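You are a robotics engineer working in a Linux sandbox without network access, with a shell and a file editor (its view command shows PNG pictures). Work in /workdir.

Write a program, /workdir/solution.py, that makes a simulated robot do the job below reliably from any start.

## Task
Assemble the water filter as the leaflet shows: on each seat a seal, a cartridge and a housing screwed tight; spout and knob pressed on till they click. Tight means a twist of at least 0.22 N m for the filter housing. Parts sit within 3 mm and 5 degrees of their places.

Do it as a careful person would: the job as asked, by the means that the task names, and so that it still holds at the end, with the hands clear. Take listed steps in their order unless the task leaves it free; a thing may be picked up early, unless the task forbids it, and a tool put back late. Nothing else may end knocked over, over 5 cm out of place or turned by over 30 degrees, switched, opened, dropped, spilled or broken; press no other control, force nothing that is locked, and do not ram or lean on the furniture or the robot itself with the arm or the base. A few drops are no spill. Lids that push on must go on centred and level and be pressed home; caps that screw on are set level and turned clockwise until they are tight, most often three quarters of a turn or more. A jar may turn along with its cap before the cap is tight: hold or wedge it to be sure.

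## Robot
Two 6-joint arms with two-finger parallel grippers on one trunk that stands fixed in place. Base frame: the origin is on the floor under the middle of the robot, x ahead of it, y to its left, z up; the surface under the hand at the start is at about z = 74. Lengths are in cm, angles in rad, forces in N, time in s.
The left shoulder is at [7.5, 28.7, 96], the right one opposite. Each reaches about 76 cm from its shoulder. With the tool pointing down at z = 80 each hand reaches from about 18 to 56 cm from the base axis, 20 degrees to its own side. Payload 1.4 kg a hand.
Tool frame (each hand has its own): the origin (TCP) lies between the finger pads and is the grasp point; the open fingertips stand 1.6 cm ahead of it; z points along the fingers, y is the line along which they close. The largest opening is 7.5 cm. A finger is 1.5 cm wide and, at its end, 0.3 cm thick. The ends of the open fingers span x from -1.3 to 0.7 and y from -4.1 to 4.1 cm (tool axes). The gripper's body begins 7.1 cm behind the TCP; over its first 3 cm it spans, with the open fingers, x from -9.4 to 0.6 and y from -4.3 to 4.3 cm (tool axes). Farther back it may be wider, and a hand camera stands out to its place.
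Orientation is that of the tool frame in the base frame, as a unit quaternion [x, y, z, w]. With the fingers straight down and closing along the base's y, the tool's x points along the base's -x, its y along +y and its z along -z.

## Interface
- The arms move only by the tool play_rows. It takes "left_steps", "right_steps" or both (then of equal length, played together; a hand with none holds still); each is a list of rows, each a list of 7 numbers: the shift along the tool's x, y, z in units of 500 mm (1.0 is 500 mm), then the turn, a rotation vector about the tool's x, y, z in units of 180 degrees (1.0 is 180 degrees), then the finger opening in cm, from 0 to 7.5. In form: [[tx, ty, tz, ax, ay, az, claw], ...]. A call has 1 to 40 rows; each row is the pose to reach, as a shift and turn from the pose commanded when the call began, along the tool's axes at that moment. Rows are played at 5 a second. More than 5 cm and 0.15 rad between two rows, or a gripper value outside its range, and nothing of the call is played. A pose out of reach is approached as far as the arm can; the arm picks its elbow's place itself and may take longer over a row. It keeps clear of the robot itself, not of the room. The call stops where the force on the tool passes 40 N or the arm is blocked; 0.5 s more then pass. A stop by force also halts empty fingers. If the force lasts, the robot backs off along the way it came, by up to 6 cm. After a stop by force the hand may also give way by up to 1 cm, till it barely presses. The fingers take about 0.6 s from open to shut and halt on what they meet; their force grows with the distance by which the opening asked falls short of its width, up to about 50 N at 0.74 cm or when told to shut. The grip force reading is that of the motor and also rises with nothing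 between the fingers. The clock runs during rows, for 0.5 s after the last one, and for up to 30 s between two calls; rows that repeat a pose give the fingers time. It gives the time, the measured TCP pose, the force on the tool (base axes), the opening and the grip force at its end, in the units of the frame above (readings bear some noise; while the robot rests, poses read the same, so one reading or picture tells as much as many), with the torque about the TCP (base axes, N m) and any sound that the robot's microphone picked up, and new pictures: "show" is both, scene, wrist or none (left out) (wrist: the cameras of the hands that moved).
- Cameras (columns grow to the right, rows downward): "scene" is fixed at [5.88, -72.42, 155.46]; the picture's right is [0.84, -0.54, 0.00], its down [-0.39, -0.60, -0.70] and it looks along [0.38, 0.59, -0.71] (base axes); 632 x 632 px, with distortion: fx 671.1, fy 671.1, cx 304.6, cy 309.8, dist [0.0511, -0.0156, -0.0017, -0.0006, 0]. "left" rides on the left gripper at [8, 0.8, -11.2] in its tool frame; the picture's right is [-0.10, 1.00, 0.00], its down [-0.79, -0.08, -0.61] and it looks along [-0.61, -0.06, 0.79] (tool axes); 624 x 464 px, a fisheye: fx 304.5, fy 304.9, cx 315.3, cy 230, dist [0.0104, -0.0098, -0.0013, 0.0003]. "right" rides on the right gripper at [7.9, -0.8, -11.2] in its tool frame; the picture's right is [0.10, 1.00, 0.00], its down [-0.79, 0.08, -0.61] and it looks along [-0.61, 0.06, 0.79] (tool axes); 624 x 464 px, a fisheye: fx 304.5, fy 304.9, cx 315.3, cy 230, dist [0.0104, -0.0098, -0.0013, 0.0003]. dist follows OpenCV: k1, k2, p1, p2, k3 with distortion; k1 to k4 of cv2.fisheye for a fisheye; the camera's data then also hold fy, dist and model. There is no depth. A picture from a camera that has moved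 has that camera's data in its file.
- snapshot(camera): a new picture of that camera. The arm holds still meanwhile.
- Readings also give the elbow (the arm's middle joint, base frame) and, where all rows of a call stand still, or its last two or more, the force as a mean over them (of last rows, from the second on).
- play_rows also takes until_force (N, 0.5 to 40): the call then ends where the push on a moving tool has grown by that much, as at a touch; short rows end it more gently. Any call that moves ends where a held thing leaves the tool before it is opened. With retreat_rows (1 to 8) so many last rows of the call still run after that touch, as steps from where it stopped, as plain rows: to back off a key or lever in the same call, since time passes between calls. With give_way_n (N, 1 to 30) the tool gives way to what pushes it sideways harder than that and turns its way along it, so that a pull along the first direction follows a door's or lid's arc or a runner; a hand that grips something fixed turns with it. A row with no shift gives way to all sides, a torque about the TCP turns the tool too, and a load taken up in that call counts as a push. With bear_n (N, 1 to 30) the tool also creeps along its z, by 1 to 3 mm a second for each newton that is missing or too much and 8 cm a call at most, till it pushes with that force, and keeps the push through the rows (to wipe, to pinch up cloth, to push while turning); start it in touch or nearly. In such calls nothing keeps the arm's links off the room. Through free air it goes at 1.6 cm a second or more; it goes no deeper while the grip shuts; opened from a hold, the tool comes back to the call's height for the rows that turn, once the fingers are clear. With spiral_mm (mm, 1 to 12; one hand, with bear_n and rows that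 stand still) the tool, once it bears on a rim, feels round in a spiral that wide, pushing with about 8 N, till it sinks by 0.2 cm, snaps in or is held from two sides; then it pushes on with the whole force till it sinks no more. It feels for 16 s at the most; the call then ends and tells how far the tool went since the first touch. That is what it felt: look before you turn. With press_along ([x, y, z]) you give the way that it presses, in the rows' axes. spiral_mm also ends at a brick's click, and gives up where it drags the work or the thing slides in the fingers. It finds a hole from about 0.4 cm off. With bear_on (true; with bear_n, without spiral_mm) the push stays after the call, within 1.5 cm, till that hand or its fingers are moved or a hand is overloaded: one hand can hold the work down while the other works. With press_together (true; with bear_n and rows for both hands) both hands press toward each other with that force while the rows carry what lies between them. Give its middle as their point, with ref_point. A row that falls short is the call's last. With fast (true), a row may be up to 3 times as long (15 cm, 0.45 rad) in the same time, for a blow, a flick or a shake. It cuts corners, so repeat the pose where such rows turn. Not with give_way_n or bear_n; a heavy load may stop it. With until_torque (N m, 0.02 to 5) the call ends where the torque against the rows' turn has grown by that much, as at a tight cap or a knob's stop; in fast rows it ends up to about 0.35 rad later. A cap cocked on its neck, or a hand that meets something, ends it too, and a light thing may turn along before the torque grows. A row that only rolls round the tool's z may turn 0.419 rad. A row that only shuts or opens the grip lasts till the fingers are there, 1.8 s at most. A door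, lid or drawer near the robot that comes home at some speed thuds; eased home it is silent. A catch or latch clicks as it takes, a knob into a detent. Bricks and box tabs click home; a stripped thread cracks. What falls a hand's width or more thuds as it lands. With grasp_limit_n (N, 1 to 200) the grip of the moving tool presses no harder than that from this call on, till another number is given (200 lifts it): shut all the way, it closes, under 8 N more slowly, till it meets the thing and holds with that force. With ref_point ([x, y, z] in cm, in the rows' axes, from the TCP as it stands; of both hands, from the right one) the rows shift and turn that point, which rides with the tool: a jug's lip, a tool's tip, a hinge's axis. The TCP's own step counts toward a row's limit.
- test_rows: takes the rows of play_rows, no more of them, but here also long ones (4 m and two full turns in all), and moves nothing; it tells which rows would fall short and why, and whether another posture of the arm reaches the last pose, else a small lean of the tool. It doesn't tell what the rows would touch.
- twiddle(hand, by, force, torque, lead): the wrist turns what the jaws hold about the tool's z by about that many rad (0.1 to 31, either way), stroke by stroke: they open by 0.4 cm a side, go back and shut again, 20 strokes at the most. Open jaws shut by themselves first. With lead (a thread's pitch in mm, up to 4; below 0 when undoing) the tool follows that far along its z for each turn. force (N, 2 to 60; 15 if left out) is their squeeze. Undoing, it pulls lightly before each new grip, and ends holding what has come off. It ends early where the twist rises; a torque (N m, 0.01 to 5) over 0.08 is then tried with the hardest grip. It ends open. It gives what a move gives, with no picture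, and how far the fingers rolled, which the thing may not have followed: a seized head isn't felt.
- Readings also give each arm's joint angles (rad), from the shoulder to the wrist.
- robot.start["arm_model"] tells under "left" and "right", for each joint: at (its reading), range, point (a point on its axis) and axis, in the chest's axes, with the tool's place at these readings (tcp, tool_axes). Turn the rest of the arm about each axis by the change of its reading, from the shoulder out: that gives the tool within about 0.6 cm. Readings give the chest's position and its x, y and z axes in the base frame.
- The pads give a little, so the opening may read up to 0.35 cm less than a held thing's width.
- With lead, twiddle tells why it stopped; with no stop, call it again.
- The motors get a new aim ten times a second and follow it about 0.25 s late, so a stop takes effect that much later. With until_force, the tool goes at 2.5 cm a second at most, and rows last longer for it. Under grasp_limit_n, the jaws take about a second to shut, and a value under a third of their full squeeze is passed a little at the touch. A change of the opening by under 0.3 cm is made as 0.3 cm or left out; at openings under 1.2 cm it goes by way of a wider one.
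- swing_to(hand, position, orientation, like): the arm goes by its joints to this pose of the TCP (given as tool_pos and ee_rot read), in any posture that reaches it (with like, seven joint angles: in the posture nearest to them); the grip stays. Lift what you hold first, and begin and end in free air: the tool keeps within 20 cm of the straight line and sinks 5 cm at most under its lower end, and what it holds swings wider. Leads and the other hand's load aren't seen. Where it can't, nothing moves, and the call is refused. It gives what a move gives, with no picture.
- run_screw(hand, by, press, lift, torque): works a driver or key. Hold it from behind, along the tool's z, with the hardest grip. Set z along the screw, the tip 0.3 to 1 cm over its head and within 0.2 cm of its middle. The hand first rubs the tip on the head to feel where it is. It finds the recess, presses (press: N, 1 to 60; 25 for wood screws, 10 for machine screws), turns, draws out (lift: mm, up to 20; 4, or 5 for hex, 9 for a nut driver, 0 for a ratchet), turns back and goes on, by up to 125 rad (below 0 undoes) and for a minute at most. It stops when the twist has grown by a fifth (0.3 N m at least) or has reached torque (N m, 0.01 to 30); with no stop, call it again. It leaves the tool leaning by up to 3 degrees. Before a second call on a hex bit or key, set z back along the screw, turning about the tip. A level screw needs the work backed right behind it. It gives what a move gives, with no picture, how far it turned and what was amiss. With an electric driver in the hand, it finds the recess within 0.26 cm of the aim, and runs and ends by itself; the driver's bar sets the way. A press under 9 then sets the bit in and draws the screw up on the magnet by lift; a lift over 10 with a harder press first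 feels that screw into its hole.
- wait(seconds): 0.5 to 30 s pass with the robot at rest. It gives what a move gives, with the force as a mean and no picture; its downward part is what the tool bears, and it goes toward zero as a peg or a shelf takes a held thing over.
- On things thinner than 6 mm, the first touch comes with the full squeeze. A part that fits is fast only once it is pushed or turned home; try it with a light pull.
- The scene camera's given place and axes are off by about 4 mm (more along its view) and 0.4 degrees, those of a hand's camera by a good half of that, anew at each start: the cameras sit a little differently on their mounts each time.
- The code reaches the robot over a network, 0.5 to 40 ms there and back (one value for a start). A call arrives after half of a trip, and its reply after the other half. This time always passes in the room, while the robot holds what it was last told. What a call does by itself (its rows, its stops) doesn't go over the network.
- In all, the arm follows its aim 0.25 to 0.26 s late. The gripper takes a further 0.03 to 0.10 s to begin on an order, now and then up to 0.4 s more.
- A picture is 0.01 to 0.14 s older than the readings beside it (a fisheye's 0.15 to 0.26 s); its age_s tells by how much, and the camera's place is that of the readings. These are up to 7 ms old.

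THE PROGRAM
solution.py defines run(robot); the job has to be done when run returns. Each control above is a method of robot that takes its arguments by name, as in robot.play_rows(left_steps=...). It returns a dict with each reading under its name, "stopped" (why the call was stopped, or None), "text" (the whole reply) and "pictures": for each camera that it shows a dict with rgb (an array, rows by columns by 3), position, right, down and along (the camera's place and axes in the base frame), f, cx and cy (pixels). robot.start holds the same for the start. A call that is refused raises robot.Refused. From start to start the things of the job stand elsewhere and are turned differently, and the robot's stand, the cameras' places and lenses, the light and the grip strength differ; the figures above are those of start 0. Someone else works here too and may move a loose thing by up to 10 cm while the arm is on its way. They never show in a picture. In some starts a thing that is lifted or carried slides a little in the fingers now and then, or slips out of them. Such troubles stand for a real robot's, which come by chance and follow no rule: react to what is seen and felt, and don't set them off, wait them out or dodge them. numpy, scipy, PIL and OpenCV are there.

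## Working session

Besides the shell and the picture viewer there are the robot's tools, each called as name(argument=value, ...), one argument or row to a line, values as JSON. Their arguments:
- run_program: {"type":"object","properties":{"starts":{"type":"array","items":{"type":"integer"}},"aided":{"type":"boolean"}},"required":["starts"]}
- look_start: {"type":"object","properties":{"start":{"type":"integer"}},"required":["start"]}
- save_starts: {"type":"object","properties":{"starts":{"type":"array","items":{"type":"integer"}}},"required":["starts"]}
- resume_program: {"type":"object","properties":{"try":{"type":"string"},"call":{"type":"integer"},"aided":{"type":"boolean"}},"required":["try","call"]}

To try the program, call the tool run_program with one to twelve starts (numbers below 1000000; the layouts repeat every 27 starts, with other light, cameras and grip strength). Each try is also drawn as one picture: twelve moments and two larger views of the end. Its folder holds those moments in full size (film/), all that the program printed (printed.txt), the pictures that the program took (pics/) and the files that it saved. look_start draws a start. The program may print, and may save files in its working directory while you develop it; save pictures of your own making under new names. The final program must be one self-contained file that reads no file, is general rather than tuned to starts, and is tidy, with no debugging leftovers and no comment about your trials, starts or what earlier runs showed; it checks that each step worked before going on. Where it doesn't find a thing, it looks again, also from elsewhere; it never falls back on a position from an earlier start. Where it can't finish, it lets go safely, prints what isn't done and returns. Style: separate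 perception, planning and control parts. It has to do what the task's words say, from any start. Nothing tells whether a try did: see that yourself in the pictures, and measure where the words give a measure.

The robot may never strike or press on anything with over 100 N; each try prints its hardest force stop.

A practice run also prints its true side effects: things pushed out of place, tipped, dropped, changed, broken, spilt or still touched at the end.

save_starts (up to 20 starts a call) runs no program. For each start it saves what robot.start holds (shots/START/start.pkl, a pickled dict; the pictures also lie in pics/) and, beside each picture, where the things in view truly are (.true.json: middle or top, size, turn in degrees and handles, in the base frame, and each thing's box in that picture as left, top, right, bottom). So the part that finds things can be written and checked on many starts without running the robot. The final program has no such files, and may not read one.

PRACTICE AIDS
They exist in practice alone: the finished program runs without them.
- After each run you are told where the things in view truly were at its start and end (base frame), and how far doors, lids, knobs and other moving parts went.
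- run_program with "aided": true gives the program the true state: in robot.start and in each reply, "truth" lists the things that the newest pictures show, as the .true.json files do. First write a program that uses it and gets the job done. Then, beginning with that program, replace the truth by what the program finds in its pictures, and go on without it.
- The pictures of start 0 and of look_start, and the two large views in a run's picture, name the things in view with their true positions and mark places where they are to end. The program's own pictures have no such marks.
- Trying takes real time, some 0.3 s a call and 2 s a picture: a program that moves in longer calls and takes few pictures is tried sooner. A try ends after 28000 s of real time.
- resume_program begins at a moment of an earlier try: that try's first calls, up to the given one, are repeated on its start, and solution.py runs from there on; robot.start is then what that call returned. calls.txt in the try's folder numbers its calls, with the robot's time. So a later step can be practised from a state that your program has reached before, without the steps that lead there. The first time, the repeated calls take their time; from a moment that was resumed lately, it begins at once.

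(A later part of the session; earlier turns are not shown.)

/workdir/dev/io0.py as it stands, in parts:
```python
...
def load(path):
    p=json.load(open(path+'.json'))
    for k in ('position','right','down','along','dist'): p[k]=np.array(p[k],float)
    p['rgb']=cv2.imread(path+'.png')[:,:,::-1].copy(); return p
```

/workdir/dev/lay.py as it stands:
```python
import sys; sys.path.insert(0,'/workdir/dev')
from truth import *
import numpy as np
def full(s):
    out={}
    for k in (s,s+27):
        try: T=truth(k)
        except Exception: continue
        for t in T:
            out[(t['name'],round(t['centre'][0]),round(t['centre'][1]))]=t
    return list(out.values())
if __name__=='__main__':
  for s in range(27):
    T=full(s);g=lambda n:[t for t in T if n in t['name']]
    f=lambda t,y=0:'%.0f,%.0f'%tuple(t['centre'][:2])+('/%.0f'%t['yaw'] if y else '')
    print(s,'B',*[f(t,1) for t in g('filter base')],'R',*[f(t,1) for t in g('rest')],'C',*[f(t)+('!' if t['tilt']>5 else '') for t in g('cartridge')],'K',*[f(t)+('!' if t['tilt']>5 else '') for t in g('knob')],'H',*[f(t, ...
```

```bash
cd /workdir && cat dev/wrap.py dev/st.py dev/ed.py ff.sh sec.sh; ls dev; ls; ls runs 2>/dev/null | tail -30
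```

```text
# ---- development recorder and tracer (not part of the final program)
import pickle as _pk, time as _tm, os as _os, traceback as _tb
RESUME = None; PARTS = 99
class Enough(Exception): pass
np.set_printoptions(precision=2, suppress=True, linewidth=250)
_S = dict(n=0, depth=0, fits=[], truth=[], last=None, out=None, rig=None, sites=None, done=None, k=0)
def say(*a): print('%3d %s' % (_S['n'], ' ' * _S['depth']) + ' '.join(' '.join(str(x).split()).replace('[ ', '[').replace(' ]', ']') for x in a), file=_S['out'], flush=True)
class Recorder:
    def __init__(s, robot, start=None):
        s.robot = robot; s.Refused = robot.Refused; s.start = start or robot.start; s.live = 'offline' not in vars(type(robot))
        if s.live: s.f = open('calls.pkl', 'wb')
        s.save('start', {}, robot.start)
    def save(s, name, kw, r):
        if 'time' in r: _S['last'] = r
        if r.get('truth'): _S['truth'] = r['truth']
        if not s.live: return
        q = dict(r); q['pictures'] = {c: {k: v for k, v in p.items() if k != 'rgb'} for c, p in (r.get('pictures') or {}).items()}
        for c, p in (r.get('pictures') or {}).items(): cv2.imwrite('c%03d_%s.png' % (_S['n'], c), p['rgb'][:, :, ::-1], [cv2.IMWRITE_PNG_COMPRESSION, 1])
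        _pk.dump((name, kw, q), s.f); s.f.flush()
    def call(s, name, kw):
        r = getattr(s.robot, name)(**kw); _S['n'] += 1; s.save(name, kw, r)
        if r.get('stopped') or r.get('heard') or 'out of reach' in r['text']: say('!!', (r.get('stopped') or '')[:90], r.get('heard') or '', 'OUT OF REACH' * ('out of reach' in r['text']))
        return r
    def play_rows(s, **kw): return s.call('play_rows', kw)
    def snapshot(s, **kw): return s.call('snapshot', kw)
_TN = {'seal': 'sealing', 'housing': 'housing', 'spout': 'swivel', 'knob': 'knob', 'seal rest': 'rest', 'spout holder': 'holder', 'filter base': 'filter base'}
def _true(th):
    n = _TN.get(th.kind.name, th.kind.name.split()[0]); l = [t for t in _S['truth'] if n in t['name']]
    return min(l, key=lambda t: norm(np.array(t['centre']) - th.centre)) if l else None
def _tt(th, local=False):
    t = _true(th)
    if not t: return ''
    b = [x for x in _S['truth'] if 'filter base' in x['name']]
    if local and b:
        B = pose(rz(b[0]['yaw'] * DEG), b[0]['centre'][:2] + [74.5]) @ pose(p=X)
        return '| T %s tilt %d yaw %d' % (apply(inv(B), t['centre']) - th.kind.centre[2] * Z, t['tilt'], wrap((t['yaw'] - b[0]['yaw']) * DEG) / DEG)
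    return '| T %s tilt %d yaw %d' % (np.array(t['centre']), t['tilt'], t['yaw'])
def _lean(T): return 'lean%d' % np.degrees(np.arccos(-T[2, 2]))
def _sup(): return ' '.join('%.2f/%.2f' % f for f in _S['fits'][-3:])
def _hook(owner, name, before=None, after=None):
    f = owner[name] if isinstance(owner, dict) else getattr(owner, name)
    def g(*a, **k):
        if before: say(name, *before(*a, **k)); _S['depth'] += 1
        _S['fits'] = []; t = _tm.process_time()
        try: r = f(*a, **k)
        finally: _S['depth'] -= bool(before)
        t = _tm.process_time() - t
        if after:
            o = after(r, *a, **k)
            if o: say(name, *o, 'cpu%.0f' % t if t > 2 and not before else '')
        return r
    if isinstance(owner, dict): owner[name] = g
    else: setattr(owner, name, g)
_G = globals(); _fit_pose = fit_pose
def fit_pose(*a, **k):
    r = _fit_pose(*a, **k); _S['fits'].append((r.support, r.in_view)); return r
def _leg(l): return ('none',) if not l else (l.side, '%.1f' % l.price, l.thing.centre, _lean(l.take) if l.take is not None else '', 'o%.1f' % l.opening, *(('->', 'site' if l.stop.site else l.leave[:3, 3], _lean(l.leave)) if l.stop else ()))
def _rel(world, base):
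    a = _S['rig'].busy
    if not a.load or base is None: return ''
    H = inv(base) @ a.load.pose; return 'held at %s tilt %s %s' % (H[:3, 3], np.degrees(H[:2, 2]).round(), _tt(a.load, True))
_hook(_G, 'plan_leg', None, lambda r, *a, **k: _leg(r))
_hook(_G, 'plan_rescue', None, lambda r, w, m, t: (t.kind.name,) + _leg(r))
_hook(_G, 'bring_forward', lambda r: ())
_hook(_G, 'plan_rest', None, lambda r, *a, **k: _leg(r))
_hook(_G, 'plan_stroke', None, lambda r, m, t, a, s: (m.side, 'want %d' % np.degrees(a)) + (('none',) if not r else ('%.1f' % r.price, _lean(r.tools[0]), '%d deg' % np.degrees(r.angle), r.opening)))
_hook(_G, 'follow', None, lambda r, w, v, t: (t.kind.name, 'NONE' if r is None else apply(r, t.kind.centre) - t.centre, _sup(), _tt(t) if r is None else '') if r is None or _S.get('picking') else None)
_hook(_G, 'sight_base', None, lambda r, w, v, k=None: ('NONE' if r is None else '%s %.1f' % ((r - (w.base.pose if k is None else k))[:3, 3], np.degrees(gap(r, w.base.pose if k is None else k)[1])), _sup(), _rel(w, r)))
_hook(_G, 'fit_held', None, lambda r, w, v, t, g: ('KEPT' if r is g else '%s %.1f' % (apply(r, t.kind.centre) - apply(g, t.kind.centre), np.degrees(angle_between(r[:3, 2], g[:3, 2]))), _sup(), 'w%.2f' % _S['last'][v.side + '_opening']))
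_hook(_G, 'fit_seated', None, lambda r, w, v, s, b: ('NONE' if r is None else '%s tilt %s yaw %d' % (r[:3, 3] - s.spot * [1, 1, 0], np.degrees(r[:2, 2]).round(), np.degrees(heading(r[:3, 0]))), _sup(), _tt(s.thing, True)))
_hook(_G, 'review', None, lambda r, w, v: ('CHANGED', [t.kind.name for t in w.all(LOST)]) if r else None)
_hook(World, 'add', None, lambda r, w, t: (t.kind.name, t.centre, _tt(t)))
_hook(_G, 'turn_once', None, lambda r, a, p: ('twist %.2f' % a.twist, 'rest', len(r), 'grip %.0f' % a.reading[a.side + '_grip_force'], 'lag', (a.tool - a.command)[:3, 3]))
_hook(Arm, 'shut', None, lambda r, a, w, s: ('w%.2f' % a.reading[a.side + '_opening'], 'of', w))
_hook(Arm, 'press', None, lambda r, a, f, p: ('%.0f N' % norm(f), 'clicks', a.clicks))
_hook(Rig, 'search', lambda r, k: (k.name,))
def _percept(name):
    f = _G[name]
    def g(world, view, *a):
        if not hasattr(view, 'free'): return f(world, view, *a)
        if _S.get('pf') is None: _S['pf'] = open(_S.get('pfname', 'percepts.pkl'), 'wb')
        T = world.things; enc = lambda x: ('T', T.index(x)) if isinstance(x, Thing) else ('S', x.name, T.index(x.thing)) if isinstance(x, Site) else x
        d = dict(name=name, n=_S['n'], view={k: v for k, v in vars(view).items() if k not in ('rgb', 'free')}, free=cv2.imencode('.png', view.free)[1], truth=_S['truth'],
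                 things=[(t.kind.name, t.pose.copy(), t.state) for t in T], args=[enc(x) for x in a], opening=_S['last'].get(str(view.side) + '_opening'))
        d['result'] = r = f(world, view, *a); _pk.dump(d, _S['pf']); _S['pf'].flush(); return r
    _G[name] = g
for _n in ('follow', 'sight_base', 'fit_held', 'fit_seated'): _percept(_n)
_pick = pick_up
def pick_up(*a):
    _S['picking'] = 1
    try: return _pick(*a)
    finally: _S['picking'] = 0
for _n in ('pick_up', 'set_down', 'put_on', 'begin_stroke'): _hook(_G, _n, lambda *a, **k: ('t%.0f' % _S['last']['time'],))
_hook(_G, 'plan_touch', None, lambda r, m, s, l, st, so: ('push' if st is PUSH_IN else 'draw', '%.1f' % r[0], l, _lean(r[1][0])))
_hook(Arm, 'slide', None, lambda r, a, *t, **k: (len(t), 'lag', (a.tool - a.command)[:3, 3], 'F', np.array(a.reading[a.side + '_contact_force'])))
_hook(_G, 'let_go', lambda a: ('lag', (a.tool - a.command)[:3, 3]))
_init = Mishap.__init__
def _mishap(s, text): _init(s, text); say('MISHAP', text[:150])
Mishap.__init__ = _mishap
_KINDS = {k.name: k for k in (*INVENTORY, BASE)}
def _state():
    rig, T = _S['rig'], _S['rig'].world.things; ix = lambda t: None if t is None else T.index(t)
    return dict(call=_S['n'], things=[(t.kind.name, t.pose, t.state) for t in T], walls=[vars(w) for w in rig.world.walls], table=rig.world.table, gains=rig.eyes.gains,
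                sites=[ix(s.thing) for s in _S['sites']], done=[s in _S['done'] for s in _S['sites']],
                arms={k: dict({n: getattr(a, n) for n in ('aim', 'opening', 'grip', 'held_width', 'open_width', 'clicks')}, load=ix(a.load), parameters=a.model.parameters, mount=a.model.mount,
                              reading={x: y for x, y in a.reading.items() if x != 'pictures'}) for k, a in rig.arms.items()})
def _restore(rig, sites, done, d):
    w = rig.world; w.things = [Thing(_KINDS[n], p, s) for n, p, s in d['things']]; w.base = w.things[0]; w.walls = [Solid(**x) for x in d['walls']]; w.table = d['table']; rig.eyes.gains = d['gains']
    for s, i, x in zip(sites, d['sites'], d['done']):
        s.thing = None if i is None else w.things[i]
        if x: done.add(s)
    for k, a in rig.arms.items():
        x = dict(d['arms'][k]); a.model.set_parameters(x.pop('parameters')); a.model.mount = x.pop('mount'); i = x.pop('load'); a.load = None if i is None else w.things[i]; vars(a).update(x)
    _S['n'] = d['call']
def _keep():
    if not getattr(_S['rig'].robot, 'live', 0): return
    _pk.dump(_state(), open('s%03d.pkl' % _S['n'], 'wb'))
_fit = fit
def fit(rig, site):
    if site in _S['done']: return True
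    _S['k'] += 1
    if _S['k'] > PARTS: raise Enough
    _keep(); say('=====', site.name, 't%.0f' % _S['last']['time'], 'cpu%.0f' % _tm.process_time()); return _fit(rig, site)
def _finisher(f):
    def g(rig, arm, site): _keep(); say('--', f.__name__, 't%.0f' % _S['last']['time']); return f(rig, arm, site)
    return g
FINISHES = {k: _finisher(f) for k, f in FINISHES.items()}
_assemble = assemble
def assemble(rig, sites, done):
    _S.update(sites=sites, done=done)
    if RESUME: _restore(rig, sites, done, _pk.load(open('/workdir/runs/%s/s%03d.pkl' % RESUME, 'rb')))
    say('base', rig.world.base.pose[:3, 3], '%.1f' % np.degrees(heading(rig.world.base.pose[:3, 0])), [len(m.sightings) for m in rig.models.values()], 'lacks', [k.name for k in INVENTORY if rig.world.lacks(k)])
    return _assemble(rig, sites, done)
_survey = Rig.survey
def _surv(rig):
    _S['rig'] = rig
    if not RESUME: _survey(rig)
Rig.survey = _surv
_run = run
def run(robot):
    _S['out'] = _S['out'] or open('out.txt', 'w'); start = None
    if RESUME:
        d = '/workdir/runs/' + RESUME[0]
        while not _os.path.exists(d + '/c000_scene.png') or _os.path.exists(d + '/from.txt'): d = '/workdir/runs/' + open(d + '/from.txt').read()
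        start = _pk.load(open(d + '/calls.pkl', 'rb'))[2]; open('from.txt', 'w').write(RESUME[0]); _S['n'] = RESUME[1]
        for c, p in start['pictures'].items(): p['rgb'] = np.ascontiguousarray(cv2.imread(d + '/c000_%s.png' % c)[:, :, ::-1])
    try: _run(Recorder(robot, start))
    except Enough: pass
    except Exception: say(_tb.format_exc()); raise
    say('end t%.0f cpu%.0f' % (_S['last']['time'], _tm.process_time()))
# loads a saved state: w, models = state(run, call)
exec(open('/workdir/dev/an3.py').read())
KINDS={k.name:k for k in (*INVENTORY,BASE)}
def state(run,n):
    d=pickle.load(open('/workdir/runs/%s/s%03d.pkl'%(run,n),'rb'));st=pickle.load(open('/workdir/runs/%s/calls.pkl'%run,'rb'))[2]
    w=World();w.things=[Thing(KINDS[k],p,s) for k,p,s in d['things']];w.base=w.things[0];w.walls=[Solid(**x) for x in d['walls']];w.table=d['table'];models={}
    for k,a in d['arms'].items():
        m=models[k]=ArmModel(st,k);m.set_parameters(a['parameters'])
    return w,models,[Site(*r) for r in SITES]
def sub(f,a,b):
    f='/workdir/'+(f if '/' in f else __import__('glob').glob('src/'+f+'*',root_dir='/workdir')[0]);s=open(f).read();assert s.count(a)==1,(f,a,s.count(a));open(f,'w').write(s.replace(a,b))
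sh sec.sh $1 $2 $3 400 | grep -vE "plan_stroke|plan_leg none|plan_rescue .* none" | sed -E 's/ [0-9.]+\/[0-9.]+ ([0-9.]+\/[0-9.]+ )+held/ held/' | cut -c1-${4:-150} | uniq; echo
# sec.sh RUN FROM TO [width]: lines of a log between two call numbers
awk -v a=$2 -v b=$3 '$1>=a && $1<=b' runs/$1/out.txt | sed -E 's/ +/ /g' | cut -c1-${4:-160}
__pycache__
an.py
an2.py
an3.py
ba0.py
ba1.py
bl.py
cal1.pkl
cal1.py
cal2.py
cal3.py
col.py
collect.py
crop.py
ctl0.py
dims.py
ed.py
edge0.py
fake.py
fing.py
fr1.py
gv.py
hv.py
hv2.py
hv3.py
hv4.py
hv5.py
hv6.py
io0.py
kin.py
lag.py
lay.py
mont.py
ov.py
p1.py
pc.py
pic.py
pl1.py
pl2.py
pl3.py
rec.py
replay.py
st.py
st1.py
sv1.py
sv2.py
sv3.py
t1.py
t10.py
t11.py
t12.py
t13.py
t14.py
t15.py
t16.py
t17.py
t18.py
t19.py
t2.py
t3.py
t4.py
t5.py
t6.py
t7.py
t8.py
t9.py
truth.py
tw.py
vis0.py
worlds.py
wrap.py
x1.py
x10.py
x11.py
x12.py
x13.py
x14.py
x15.py
x16.py
x17.py
x18.py
x2.py
x3.py
x4.py
x5.py
x6.py
x7.py
x8.py
x9.py
xlib.py
xvis.py
zoom.py
allfake.sh
build.sh
dev
ff.sh
kin0.py
mont.py
percepts.pkl
pics
runs
sec.sh
shots
show.sh
solution.py
src
src_027
start0
truth.py
v
xb.sh
025_start19
025_start22
025_start25
025_start26
025_start3
025_start7
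025_start8
025_start9
026_start1
026_start12
026_start18
026_start21
027_start1
027_start12
027_start18
027_start21
028_start18
029_start1
030_start27
030_start28
030_start29
030_start30
030_start32
030_start34
030_start35
030_start37
030_start41
030_start43
030_start50
030_start53
```

```bash
cd /workdir && cat src/a_geometry.py src/b_arm.py; cat dev/fake.py | head -120; cat allfake.sh
```

```text
"""Assembles the water filter: three seals, three cartridges, three housings, knob and spout.

The program has five parts: geometry, models (parts and arms), perception, planning and control,
followed by the task that ties them together. Lengths are in cm, angles in rad, forces in N.
"""
import itertools
from dataclasses import dataclass
from functools import cached_property, partial

import cv2
import numpy as np
from scipy.ndimage import gaussian_filter1d
from scipy.spatial.transform import Rotation

cv2.setNumThreads(1)


class Mishap(Exception):
    """Something did not go as planned; the step may be tried again."""


# ======================================================================================
# Geometry
# ======================================================================================

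X, Y, Z = np.eye(3)
DOWN = np.diag([-1.0, 1.0, -1.0])
DEG = np.pi / 180


def norm(v):
    return np.linalg.norm(v, axis=-1)


def unit(v):
    v = np.asarray(v, float)
    return v / (norm(v)[..., None] + 1e-12)


def dot(a, b):
    return (a * b).sum(-1)


def wrap(angle):
    return (angle + np.pi) % (2 * np.pi) - np.pi


def heading(v):
    return np.arctan2(v[..., 1], v[..., 0])


def angle_between(a, b):
    return np.arctan2(norm(np.cross(a, b)), dot(a, b))


def rot(vector):
    return Rotation.from_rotvec(vector).as_matrix()


def rotvec(matrix):
    return Rotation.from_matrix(matrix).as_rotvec()


def axis_rot(axis, angle):
    """Rotation matrices about coordinate axis 0, 1 or 2, for an array of angles."""
    c, s = np.cos(angle), np.sin(angle)
    i, j = (axis + 1) % 3, (axis + 2) % 3
    R = np.zeros(np.shape(angle) + (3, 3))
    R[..., axis, axis] = 1
    R[..., i, i], R[..., i, j], R[..., j, i], R[..., j, j] = c, -s, s, c
    return R


def rx(angle):
    return axis_rot(0, angle)


def ry(angle):
    return axis_rot(1, angle)


def rz(angle):
    return axis_rot(2, angle)


ROUND = rz(np.arange(24) * np.pi / 12)


def turn_onto(a, b):
    """The shortest rotation that takes direction a to direction b."""
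    axis = np.cross(a, b)
    if norm(axis) < 1e-9:
        return np.eye(3) if a @ b > 0 else rot(np.pi * unit(np.cross(a, [0.6, 0.8, 0.1])))
    return rot(unit(axis) * angle_between(a, b))


def pose(R=np.eye(3), p=(0, 0, 0)):
    R, p = np.asarray(R, float), np.asarray(p, float)
    T = np.zeros(np.broadcast_shapes(R.shape[:-2], p.shape[:-1]) + (4, 4))
    T[..., :3, :3], T[..., :3, 3], T[..., 3, 3] = R, p, 1
    return T


def inv(T):
    R = np.swapaxes(T[..., :3, :3], -1, -2)
    return pose(R, -(R @ T[..., :3, 3:])[..., 0])


def apply(T, points):
    """Points (n x 3) moved by a pose, or by each of an array of poses."""
    moved = np.asarray(points, float) @ np.swapaxes(T[..., :3, :3], -1, -2)
    return moved + (T[:3, 3] if T.ndim == 2 else T[..., None, :3, 3])


def shifted(T, shift):
    return pose(T[..., :3, :3], T[..., :3, 3] + shift)


def turned(T, R, centre):
    """The pose T after the rotation R about a fixed point."""
    return pose(R, centre - R @ centre) @ T


def gap(A, B):
    """Distance and angle between two poses."""
    return norm(A[:3, 3] - B[:3, 3]), norm(rotvec(A[:3, :3].T @ B[:3, :3]))


def between(A, B, steps):
    """Evenly spaced poses from A (left out) to B."""
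    t = np.arange(1, steps + 1)[:, None] / steps
    turn = rot(t * rotvec(B[:3, :3] @ A[:3, :3].T))
    return pose(turn @ A[:3, :3], A[:3, 3] + t * (B[:3, 3] - A[:3, 3]))


def gauss_newton(residual, x, rounds=4):
    for _ in range(rounds):
        r = residual(x)
        J = np.array([(residual(x + 1e-5 * e) - r) / 1e-5 for e in np.eye(len(x))]).T
        x = x - np.linalg.lstsq(J, r, rcond=None)[0]
    return x


# ======================================================================================
# Model of an arm
# ======================================================================================

SIDES = ("left", "right")
JOINT_AXES = (2, 1, 1, 1, 0, 2)
STIFFNESS = np.array([80.0, 80, 80, 10, 10, 10])                 # N m / rad
DEAD_BAND = np.array([0.17, 0.45, 0.45, 0.3, 0.28, 0.28]) * DEG  # joint friction over stiffness
WIDEST = 7.5
WRIST_TO_TCP = np.array([-4.4, 0, -16.63])


class Chain:
    """Closed-form kinematics. At zero the upper arm is upright, the forearm level, the tool down."""

    def __init__(self, origin, stretch=np.zeros(4)):
        self.origin = np.asarray(origin, float)
        self.shoulder, self.upper, self.fore, self.wrist = np.array([2, 26.4, 24.5, 7.4]) + stretch

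    def frames(self, q):
        """The frames of the six links and of the tool."""
        q = np.asarray(q, float)
        links = (0 * X, self.shoulder * X, self.upper * Z, self.fore * X + 6 * Z, -self.wrist * Z, 0 * X)
        R, p, frames = np.eye(3), self.origin, []
        for j, link in enumerate(links):
            p = p + R @ link
            R = R @ axis_rot(JOINT_AXES[j], q[..., j])
            frames.append(pose(R, p))
        return frames + [pose(R @ DOWN, p + R @ WRIST_TO_TCP)]

    def tool(self, q):
        return self.frames(q)[-1]

    def joints(self, T):
        """Joint angles for tool poses, and the reach (cm) that is left over."""
        R = T[..., :3, :3] @ DOWN
        w = T[..., :3, 3] - R @ WRIST_TO_TCP - self.origin
        pan = np.arctan2(w[..., 1], w[..., 0])
        R = rz(-pan) @ R
        pitch = np.arctan2(R[..., 0, 2], R[..., 2, 2])
        yaw = np.arcsin(np.clip(-R[..., 1, 2], -1, 1))
        roll = np.arctan2(R[..., 1, 0], R[..., 1, 1])
        x = np.hypot(w[..., 0], w[..., 1]) - self.shoulder + self.wrist * np.sin(pitch)
        z = w[..., 2] + self.wrist * np.cos(pitch)
        a, b, d = self.upper, np.hypot(self.fore, 6), np.hypot(x, z)
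        bend = np.arccos(np.clip((d * d - a * a - b * b) / (2 * a * b), -1, 1))
        shoulder = np.arctan2(x, z) - np.arctan2(b * np.sin(bend), a + b * np.cos(bend))
        elbow = bend - np.arctan2(self.fore, 6)
        return np.stack([pan, shoulder, elbow, pitch - shoulder - elbow, yaw, roll], -1), a + b - d

    def jacobian(self, q, point):
        """Speed (m) of a point on the tool and turn of the tool, for each joint."""
        frames = self.frames(q)
        axes = np.array([frames[j][:3, JOINT_AXES[j]] for j in range(6)])
        levers = np.array([point - frames[j][:3, 3] for j in range(6)]) / 100
        return np.c_[np.cross(axes, levers), axes].T


class ArmModel:
    """An arm as its motors read it and as it truly is; the difference is calibrated from pictures."""

    # joint offsets, sag of shoulder and wrist, place of the arm, link lengths, camera mount
    PRIOR = np.r_[np.zeros(6), 0.5 * DEG, 0.5 * DEG, np.zeros(13)]
    SPREAD = np.r_[np.array([2, 1.5, 1.5, 3, 3, 3, 0.4, 0.3]) * DEG, 0.3, 0.3, 0.3,
                   [0.12] * 4, [0.2 * DEG] * 3, [0.05] * 3]

    def __init__(self, start, side):
        used = [0, 1, 3, 4, 5, 6]
        self.side, self.used = side, used
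        self.sign = np.array([-1.0, 1, 1, 1, 1, 1] if side == "left" else [1.0, 1, 1, 1, -1, -1])
        self.zero = np.array([0, 0, 1, 1, 1, 0]) * np.pi / 2
        limits = (np.array(start["arm_model"][side]["range"])[used] - self.zero[:, None]) * self.sign[:, None]
        self.low, self.high = limits.min(1), limits.max(1)
        self.nominal = Chain(np.array(start["arm_model"][side]["point"][0]) * [1, 1, 0] + start["chest position"])
        self.mount = inv(self.read_pose(start)) @ camera_pose(start["pictures"][side])
        self.sightings = []       # motor angles, the filter base's pose in the camera's frame, its weight
        self.set_parameters(self.PRIOR)

    def set_parameters(self, x):
        self.parameters = x
        self.true = Chain(self.nominal.origin + x[8:11], x[11:15])

    def error(self, q):
        """How far the true joint angles lie from the motors' readings."""
        x = self.parameters
        e = np.broadcast_to(x[:6], q.shape).copy()
        e[..., 1] += x[6] * np.sin(q[..., 1])
        e[..., 3] -= x[7] * np.sin(q[..., 1] + q[..., 2] + q[..., 3])
        return e

    def read_joints(self, reading):
        return (np.array(reading[self.side + "_joint angles"])[self.used] - self.zero) * self.sign

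    def read_pose(self, reading):
        """The tool's pose as the motors have it."""
        return pose(self.nominal.tool(self.read_joints(reading))[:3, :3], reading[self.side + "_tool_pos"])

    def motor_state(self, reading):
        """Motor angles, refined by the tool's position, which is read more finely than they are."""
        q = self.read_joints(reading)
        T = self.nominal.tool(q)
        J = self.nominal.jacobian(q, T[:3, 3])[:3]
        miss = (np.array(reading[self.side + "_tool_pos"]) - T[:3, 3]) / 100
        return q + J.T @ np.linalg.solve(J @ J.T + 0.02 * np.eye(3), miss)

    def frames(self, q):
        return self.true.frames(q + self.error(q))

    def tool(self, q):
        return self.frames(q)[-1]

    def solve(self, T):
        """Motor angles that truly bring the tool to T, and their margin to the arm's limits (rad)."""
        q, spare = self.true.joints(T)
        q = q - self.error(q)
        margin = np.minimum(q - self.low, self.high - q).min(-1)
        return q, np.minimum(margin, spare / 6)

    def camera(self, q):
        x = self.parameters
        return self.tool(q) @ self.mount @ pose(rot(x[15:18]), x[18:21])

    def misses(self, base):
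        """How far each sighting puts the filter base from where it is, measured by that sighting's noise."""
        if not self.sightings:
            return np.zeros((0, 6))
        q, seen, weight = map(np.array, zip(*self.sightings))
        seen = self.camera(q) @ seen
        e = np.c_[rotvec(seen[:, :3, :3] @ base[:3, :3].T), seen[:, :3, 3] - base[:3, 3]]
        return (weight @ e[..., None])[..., 0]


def camera_pose(picture):
    u, _, v = np.linalg.svd(np.c_[picture["right"], picture["down"], picture["along"]])
    return pose(u @ v, picture["position"])
# kinematic stand-in with perfect perception: tests the logic and the planning on a layout
import sys,os,io,time
exec(open('/workdir/dev/an3.py').read());exec(open('/workdir/dev/worlds.py').read())
class Fake:
    offline=1
    class Refused(Exception): pass
    def __init__(s,n):
        s.start=start(n);s.m={k:ArmModel(s.start,k) for k in SIDES};s.T={k:s.m[k].nominal.tool(s.m[k].motor_state(s.start)) for k in s.m};s.r=dict(s.start);s.t=0;s.calls=s.pics=0;s.turn=0;s.hits=[];s.least=9
    def snapshot(s,**kw): s.pics+=1;return dict(text='',pictures=s.r['pictures'])
    def play_rows(s,**kw):
        r=dict(s.r,stopped=None,heard=None);s.calls+=1;s.pics+=kw.get('show')=='wrist'
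        for k in s.m:
            if k+'_steps' in kw:
                rows=np.array(kw[k+'_steps']);assert 1<=len(rows)<=40 and 0<=rows[:,6].min() and rows[:,6].max()<=7.5
                D=pose(rot(rows[:,3:6]*np.pi),rows[:,:3]*50);P=np.concatenate([np.eye(4)[None],D]);E=inv(P[:-1])@P[1:]
                assert norm(E[:,:3,3]).max()<5 and norm(rotvec(E[:,:3,:3])).max()<.15,(norm(E[:,:3,3]).max(),norm(rotvec(E[:,:3,:3])).max())
                m=s.m[k];Q=m.nominal.joints(s.T[k]@D)[0];s.T[k]=s.T[k]@D[-1];a=np.zeros(7);a[m.used]=Q[-1]*m.sign+m.zero;arm=_S['rig'].arms[k];w=_S['rig'].world
                o=rows[-1,6] or ((arm.held_width or 0) if 'grasp_limit_n' in kw or s.r[k+'_opening']==arm.held_width else 0)
                who=[f.function for f in __import__('inspect').stack(0)[:14]] if 0 else []
                f=sys._getframe()
                while f: who.append(f.f_code.co_name);f=f.f_back
                if w.base and 'press' not in who:
                    pts,rad,_=arm_balls(arm.model,Q,o,arm.load_balls if 'travel' in who else NO_LOAD);c=clearance(pts,rad,_S['rig'].obstacles(arm) if 'travel' in who or 'park' in who else [x for x in w.solids(arm.load,*[t for t in w.things if t is not w.base and norm(t.centre-arm.tool[:3,3])<9])]).min(1)
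                    if c.min()<(.3 if 'travel' in who or 'park' in who else -.1): s.hits.append('%d:%s:%.1f'%(s.calls,[x for x in who if x in('travel','park','take_hold','let_go','turn_once','insert','hook_seal','set_down','pick_up','screw_tight','press_home')][0],c.min()))
                tw=0
                if 'until_torque' in kw: s.turn+=gap(P[0],P[-1])[1] if len(P)<3 else norm(rotvec(E[:,:3,:3])).sum()
                if s.turn>6*np.pi: tw=.6;s.turn=0
                if 'press' in who: r['heard']='snap'
                r[k+'_ft_torque']=[0,0,tw];r[k+'_joint angles']=list(a);r[k+'_tool_pos']=list(s.T[k][:3,3]);r[k+'_opening']=o;s.t+=.2*len(rows)+.5
        r['time']=s.t;s.r=r;return r
class V: pass
def _view(s,name,p,r):
    v=V();v.side=name
    if name in SIDES: m=s.models[name];v.joints=m.motor_state(r);v.tool=m.tool(v.joints);v.eye=m.camera(v.joints)[:3,3];v.cover=lambda h:0
    return v
Eyes.view=_view
follow=lambda w,v,t:t.pose
review=lambda w,v:False
sight_base=lambda w,v,k=None:w.base.pose
fit_held=lambda w,v,t,g:g
def fit_seated(w,v,s,b):
    T=inv(w.base.pose)@s.thing.pose
    if s.kind is HOUSING and getattr(s,'seen',0): T[2,3]=3.6
    s.seen=1;return T
def _sv(rig):
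    rig.tour();w=world_from_truth(N);rig.world.__dict__.update(w.__dict__)
Rig.survey=_sv;Rig.search=lambda r,k:0
exec(compile(open('/workdir/dev/wrap.py').read(),'wrap.py','exec'))
os.makedirs('/tmp/fake',exist_ok=True)
for N in map(int,sys.argv[1:]):
    _S.update(n=0,depth=0,out=open('/tmp/fake/%d.txt'%N,'w'));R=Fake(N);t0=time.process_time();run(R);print('layout',N,'t%.0f calls %d pics %d cpu %.0f'%(R.t,R.calls,R.pics,time.process_time()-t0),*R.hits,flush=True)
export OMP_NUM_THREADS=1 OPENBLAS_NUM_THREADS=1
L="${@:-$(seq 0 26)}"
echo $L | tr ' ' '\n' | xargs -P 2 -I{} sh -c 'python3 dev/fake.py {} 2>&1 | grep -v "attempt [2-7]\|is assembled" | sed -E "s/ [0-9]+:(hook_seal|take_hold):-0\.[1-5]//g" | tr "\n" " " | cut -c1-420; echo' | grep .
```

```bash
cd /workdir && cp -r src src_030 && cat dev/worlds.py | head -40; python3 - <<'E'
import json,glob
for n in range(27):
    fs=glob.glob('shots/%d/pics/*scene*.true.json'%n)
    if not fs: print(n,'none');continue
    d=json.load(open(fs[0]));d=d if isinstance(d,list) else d.get('things',d)
    o=[]
    for t in d:
        if any(k in t['name'] for k in('swivel','holder','rest')): o.append('%s %s t%s y%s'%(t['name'][:7],t.get('centre'),t.get('tilt'),t.get('yaw')))
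    print(n,' | '.join(o))
E
```

```text
# worlds from truth (spout side from detection where known, else both)
from lay import full
def world_from_truth(s,side=0):
    T=full(s);w=World();b=[t for t in T if 'filter base' in t['name']][0];w.place_base(pose(rz(b['yaw']*DEG),b['centre'][:2]+[74.5])@pose(p=X))
    for t in T:
        n=t['name'];c=np.array(t['centre']);Rz=rz(t['yaw']*DEG);th=None
        if 'rest' in n: th=Thing(SEAL_REST,pose(Rz,[c[0],c[1],74]))
        elif 'holder' in n: th=Thing(HOLDER,pose(Rz,[c[0],c[1],74]))
        elif 'sealing' in n: th=Thing(SEAL,pose(Rz,c-.23*Z))
        elif 'knob' in n: th=Thing(KNOB,pose(Rz,[c[0],c[1],74]))
        elif 'cartridge' in n: th=Thing([k for k in CARTRIDGES if k.name.split()[0]==n.split()[0]][0],pose(Rz,[c[0],c[1],74]))
        elif 'housing' in n: th=Thing(HOUSING,pose(Rz@ry(t['tilt']*DEG),c)@pose(p=-5*Z))
        elif 'swivel' in n:
            R=SPOUT_TRUE[s] if s in SPOUT_TRUE else Rz@rx(t["tilt"]*DEG*(-1 if os.environ.get("FLIP") else 1))
            th=Thing(SPOUT,pose(R,c)@pose(p=[-2.5,0,-8]))
        if th and w.lacks(th.kind): w.things.append(th)
    bx=w.base.pose[0,3];w.walls=FURNITURE+[box((0,12),(-22,22),(0,32)).moved(pose(ry(15*DEG),[bx+22,w.base.pose[1,3],TABLE]))]
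    front=min(t.centre[0] for t in w.things)-6
    P=box_corners(np.arange(10,100,2),np.arange(-70,70,2),[TABLE]);w.table=P[(P[:,0]>front+6.5)&(P[:,0]<bx+15)&(abs(P[:,1])<52)]
    return w
SPOUT_TRUE={}
0 swivel  [39.9, -38.3, 75.0] t94 y71.0 | seal re [34.8, -2.9, 74.8] t0 y-92.0 | spout h [56.5, -34.0, 75.5] t0 y-90.0
1 swivel  [69.2, -17.2, 75.0] t94 y9.0 | seal re [36.3, 0.2, 74.8] t0 y-86.0 | spout h [61.5, -34.0, 75.5] t0 y-90.0
2 swivel  [62.0, -10.0, 75.5] t94 y69.0 | seal re [31.9, 2.5, 74.8] t0 y-95.0 | spout h [51.5, -34.0, 75.5] t0 y-90.0
3 swivel  [49.2, -17.1, 75.0] t94 y2.0 | seal re [42.7, 0.7, 74.8] t0 y-97.0 | spout h [61.5, -29.0, 75.5] t0 y-90.0
4 swivel  [61.7, -39.0, 75.8] t87 y-119.0 | seal re [32.0, -2.7, 74.8] t0 y-87.0 | spout h [58.7, -35.4, 75.5] t0 y-73.0
5 swivel  [50.5, -43.4, 75.0] t94 y-112.0 | seal re [47.1, -2.1, 74.8] t0 y-89.0 | spout h [66.5, -29.0, 75.5] t0 y-90.0
6 swivel  [59.9, -24.6, 75.0] t94 y-52.0 | seal re [32.0, 0.0, 74.8] t0 y-98.0 | spout h [55.5, -37.4, 75.5] t0 y-91.0
7 swivel  [62.9, -17.9, 75.8] t86 y152.0 | seal re [36.7, 4.5, 74.8] t0 y-90.0
8 swivel  [43.6, -21.9, 75.9] t94 y167.0 | seal re [43.4, -3.4, 74.8] t0 y-98.0 | spout h [66.5, -34.0, 75.5] t0 y-90.0
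9 swivel  [49.2, -38.6, 75.8] t90 y166.0 | seal re [34.1, -9.6, 74.8] t0 y-88.0 | spout h [51.0, -36.7, 75.5] t0 y-72.0
10 swivel  [72.9, -21.2, 75.2] t87 y-22.0 | seal re [38.9, 5.4, 74.8] t0 y-85.0 | spout h [67.2, -20.2, 75.5] t0 y-91.0
11 swivel  [66.5, -31.6, 75.2] t87 y-66.0 | seal re [37.6, 5.6, 74.8] t0 y-81.0 | spout h [58.9, -26.5, 75.5] t0 y-108.0
12 swivel  [53.3, -19.4, 75.7] t99 y-47.0 | seal re [29.3, 16.6, 74.8] t0 y-91.0 | spout h [56.7, -11.0, 75.5] t0 y-89.0
13 swivel  [68.2, -24.7, 75.1] t88 y-29.0 | seal re [28.7, -0.3, 74.8] t0 y-87.0 | spout h [61.6, -23.3, 75.5] t0 y-107.0
14 swivel  [37.1, -40.5, 75.0] t94 y178.0 | seal re [27.7, 9.6, 74.8] t0 y-94.0 | spout h [51.5, -29.0, 75.5] t0 y-90.0
15 swivel  [57.6, -28.1, 75.7] t88 y111.0 | seal re [27.6, 8.3, 74.8] t0 y-97.0 | spout h [63.4, -23.7, 75.5] t0 y-114.0
16 swivel  [59.8, -24.4, 75.2] t87 y-132.0 | seal re [30.9, 1.2, 74.8] t0 y-88.0 | spout h [59.6, -17.9, 75.5] t0 y-105.0
17 swivel  [52.3, -34.8, 75.6] t98 y-36.0 | seal re [34.9, -3.9, 74.8] t0 y-65.0 | spout h [52.5, -28.7, 75.5] t0 y-73.0
18 swivel  [33.1, -27.1, 74.4] t90 y32.0 | seal re [39.5, 5.5, 74.8] t0 y-90.0
19 swivel  [54.6, -1.2, 75.0] t94 y-28.0 | seal re [28.1, 15.9, 74.8] t0 y-78.0 | spout h [51.5, -19.0, 75.5] t0 y-90.0
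20 swivel  [48.1, -43.9, 75.0] t94 y32.0 | seal re [26.9, -3.2, 74.8] t0 y-98.0 | spout h [55.1, -38.4, 75.5] t0 y-103.0
21 swivel  [36.2, -41.3, 75.0] t94 y-3.0 | seal re [32.7, -8.3, 74.8] t0 y-81.0 | spout h [56.5, -34.0, 75.5] t0 y-90.0
22 swivel  [65.4, -23.2, 75.7] t99 y127.0 | seal re [31.8, -4.4, 74.8] t0 y-85.0 | spout h [58.2, -31.7, 75.5] t0 y-95.0
23 swivel  [46.3, -48.3, 75.0] t94 y43.0 | seal re [43.0, -7.7, 74.8] t0 y-99.0 | spout h [55.7, -34.0, 75.5] t0 y-82.0
24 swivel  [50.5, -31.9, 76.2] t95 y32.0 | seal re [36.4, 4.8, 74.8] t0 y-88.0 | spout h [59.1, -33.9, 75.5] t0 y-94.0
25 swivel  [61.4, -28.6, 75.6] t94 y133.0 | seal re [39.7, 3.0, 74.8] t0 y-79.0 | spout h [59.7, -20.7, 75.5] t0 y-65.0
26 swivel  [52.3, -25.0, 75.4] t94 y-170.0 | seal re [29.0, 3.6, 74.8] t0 y-97.0 | spout h [48.6, -26.4, 75.5] t0 y-97.0
```

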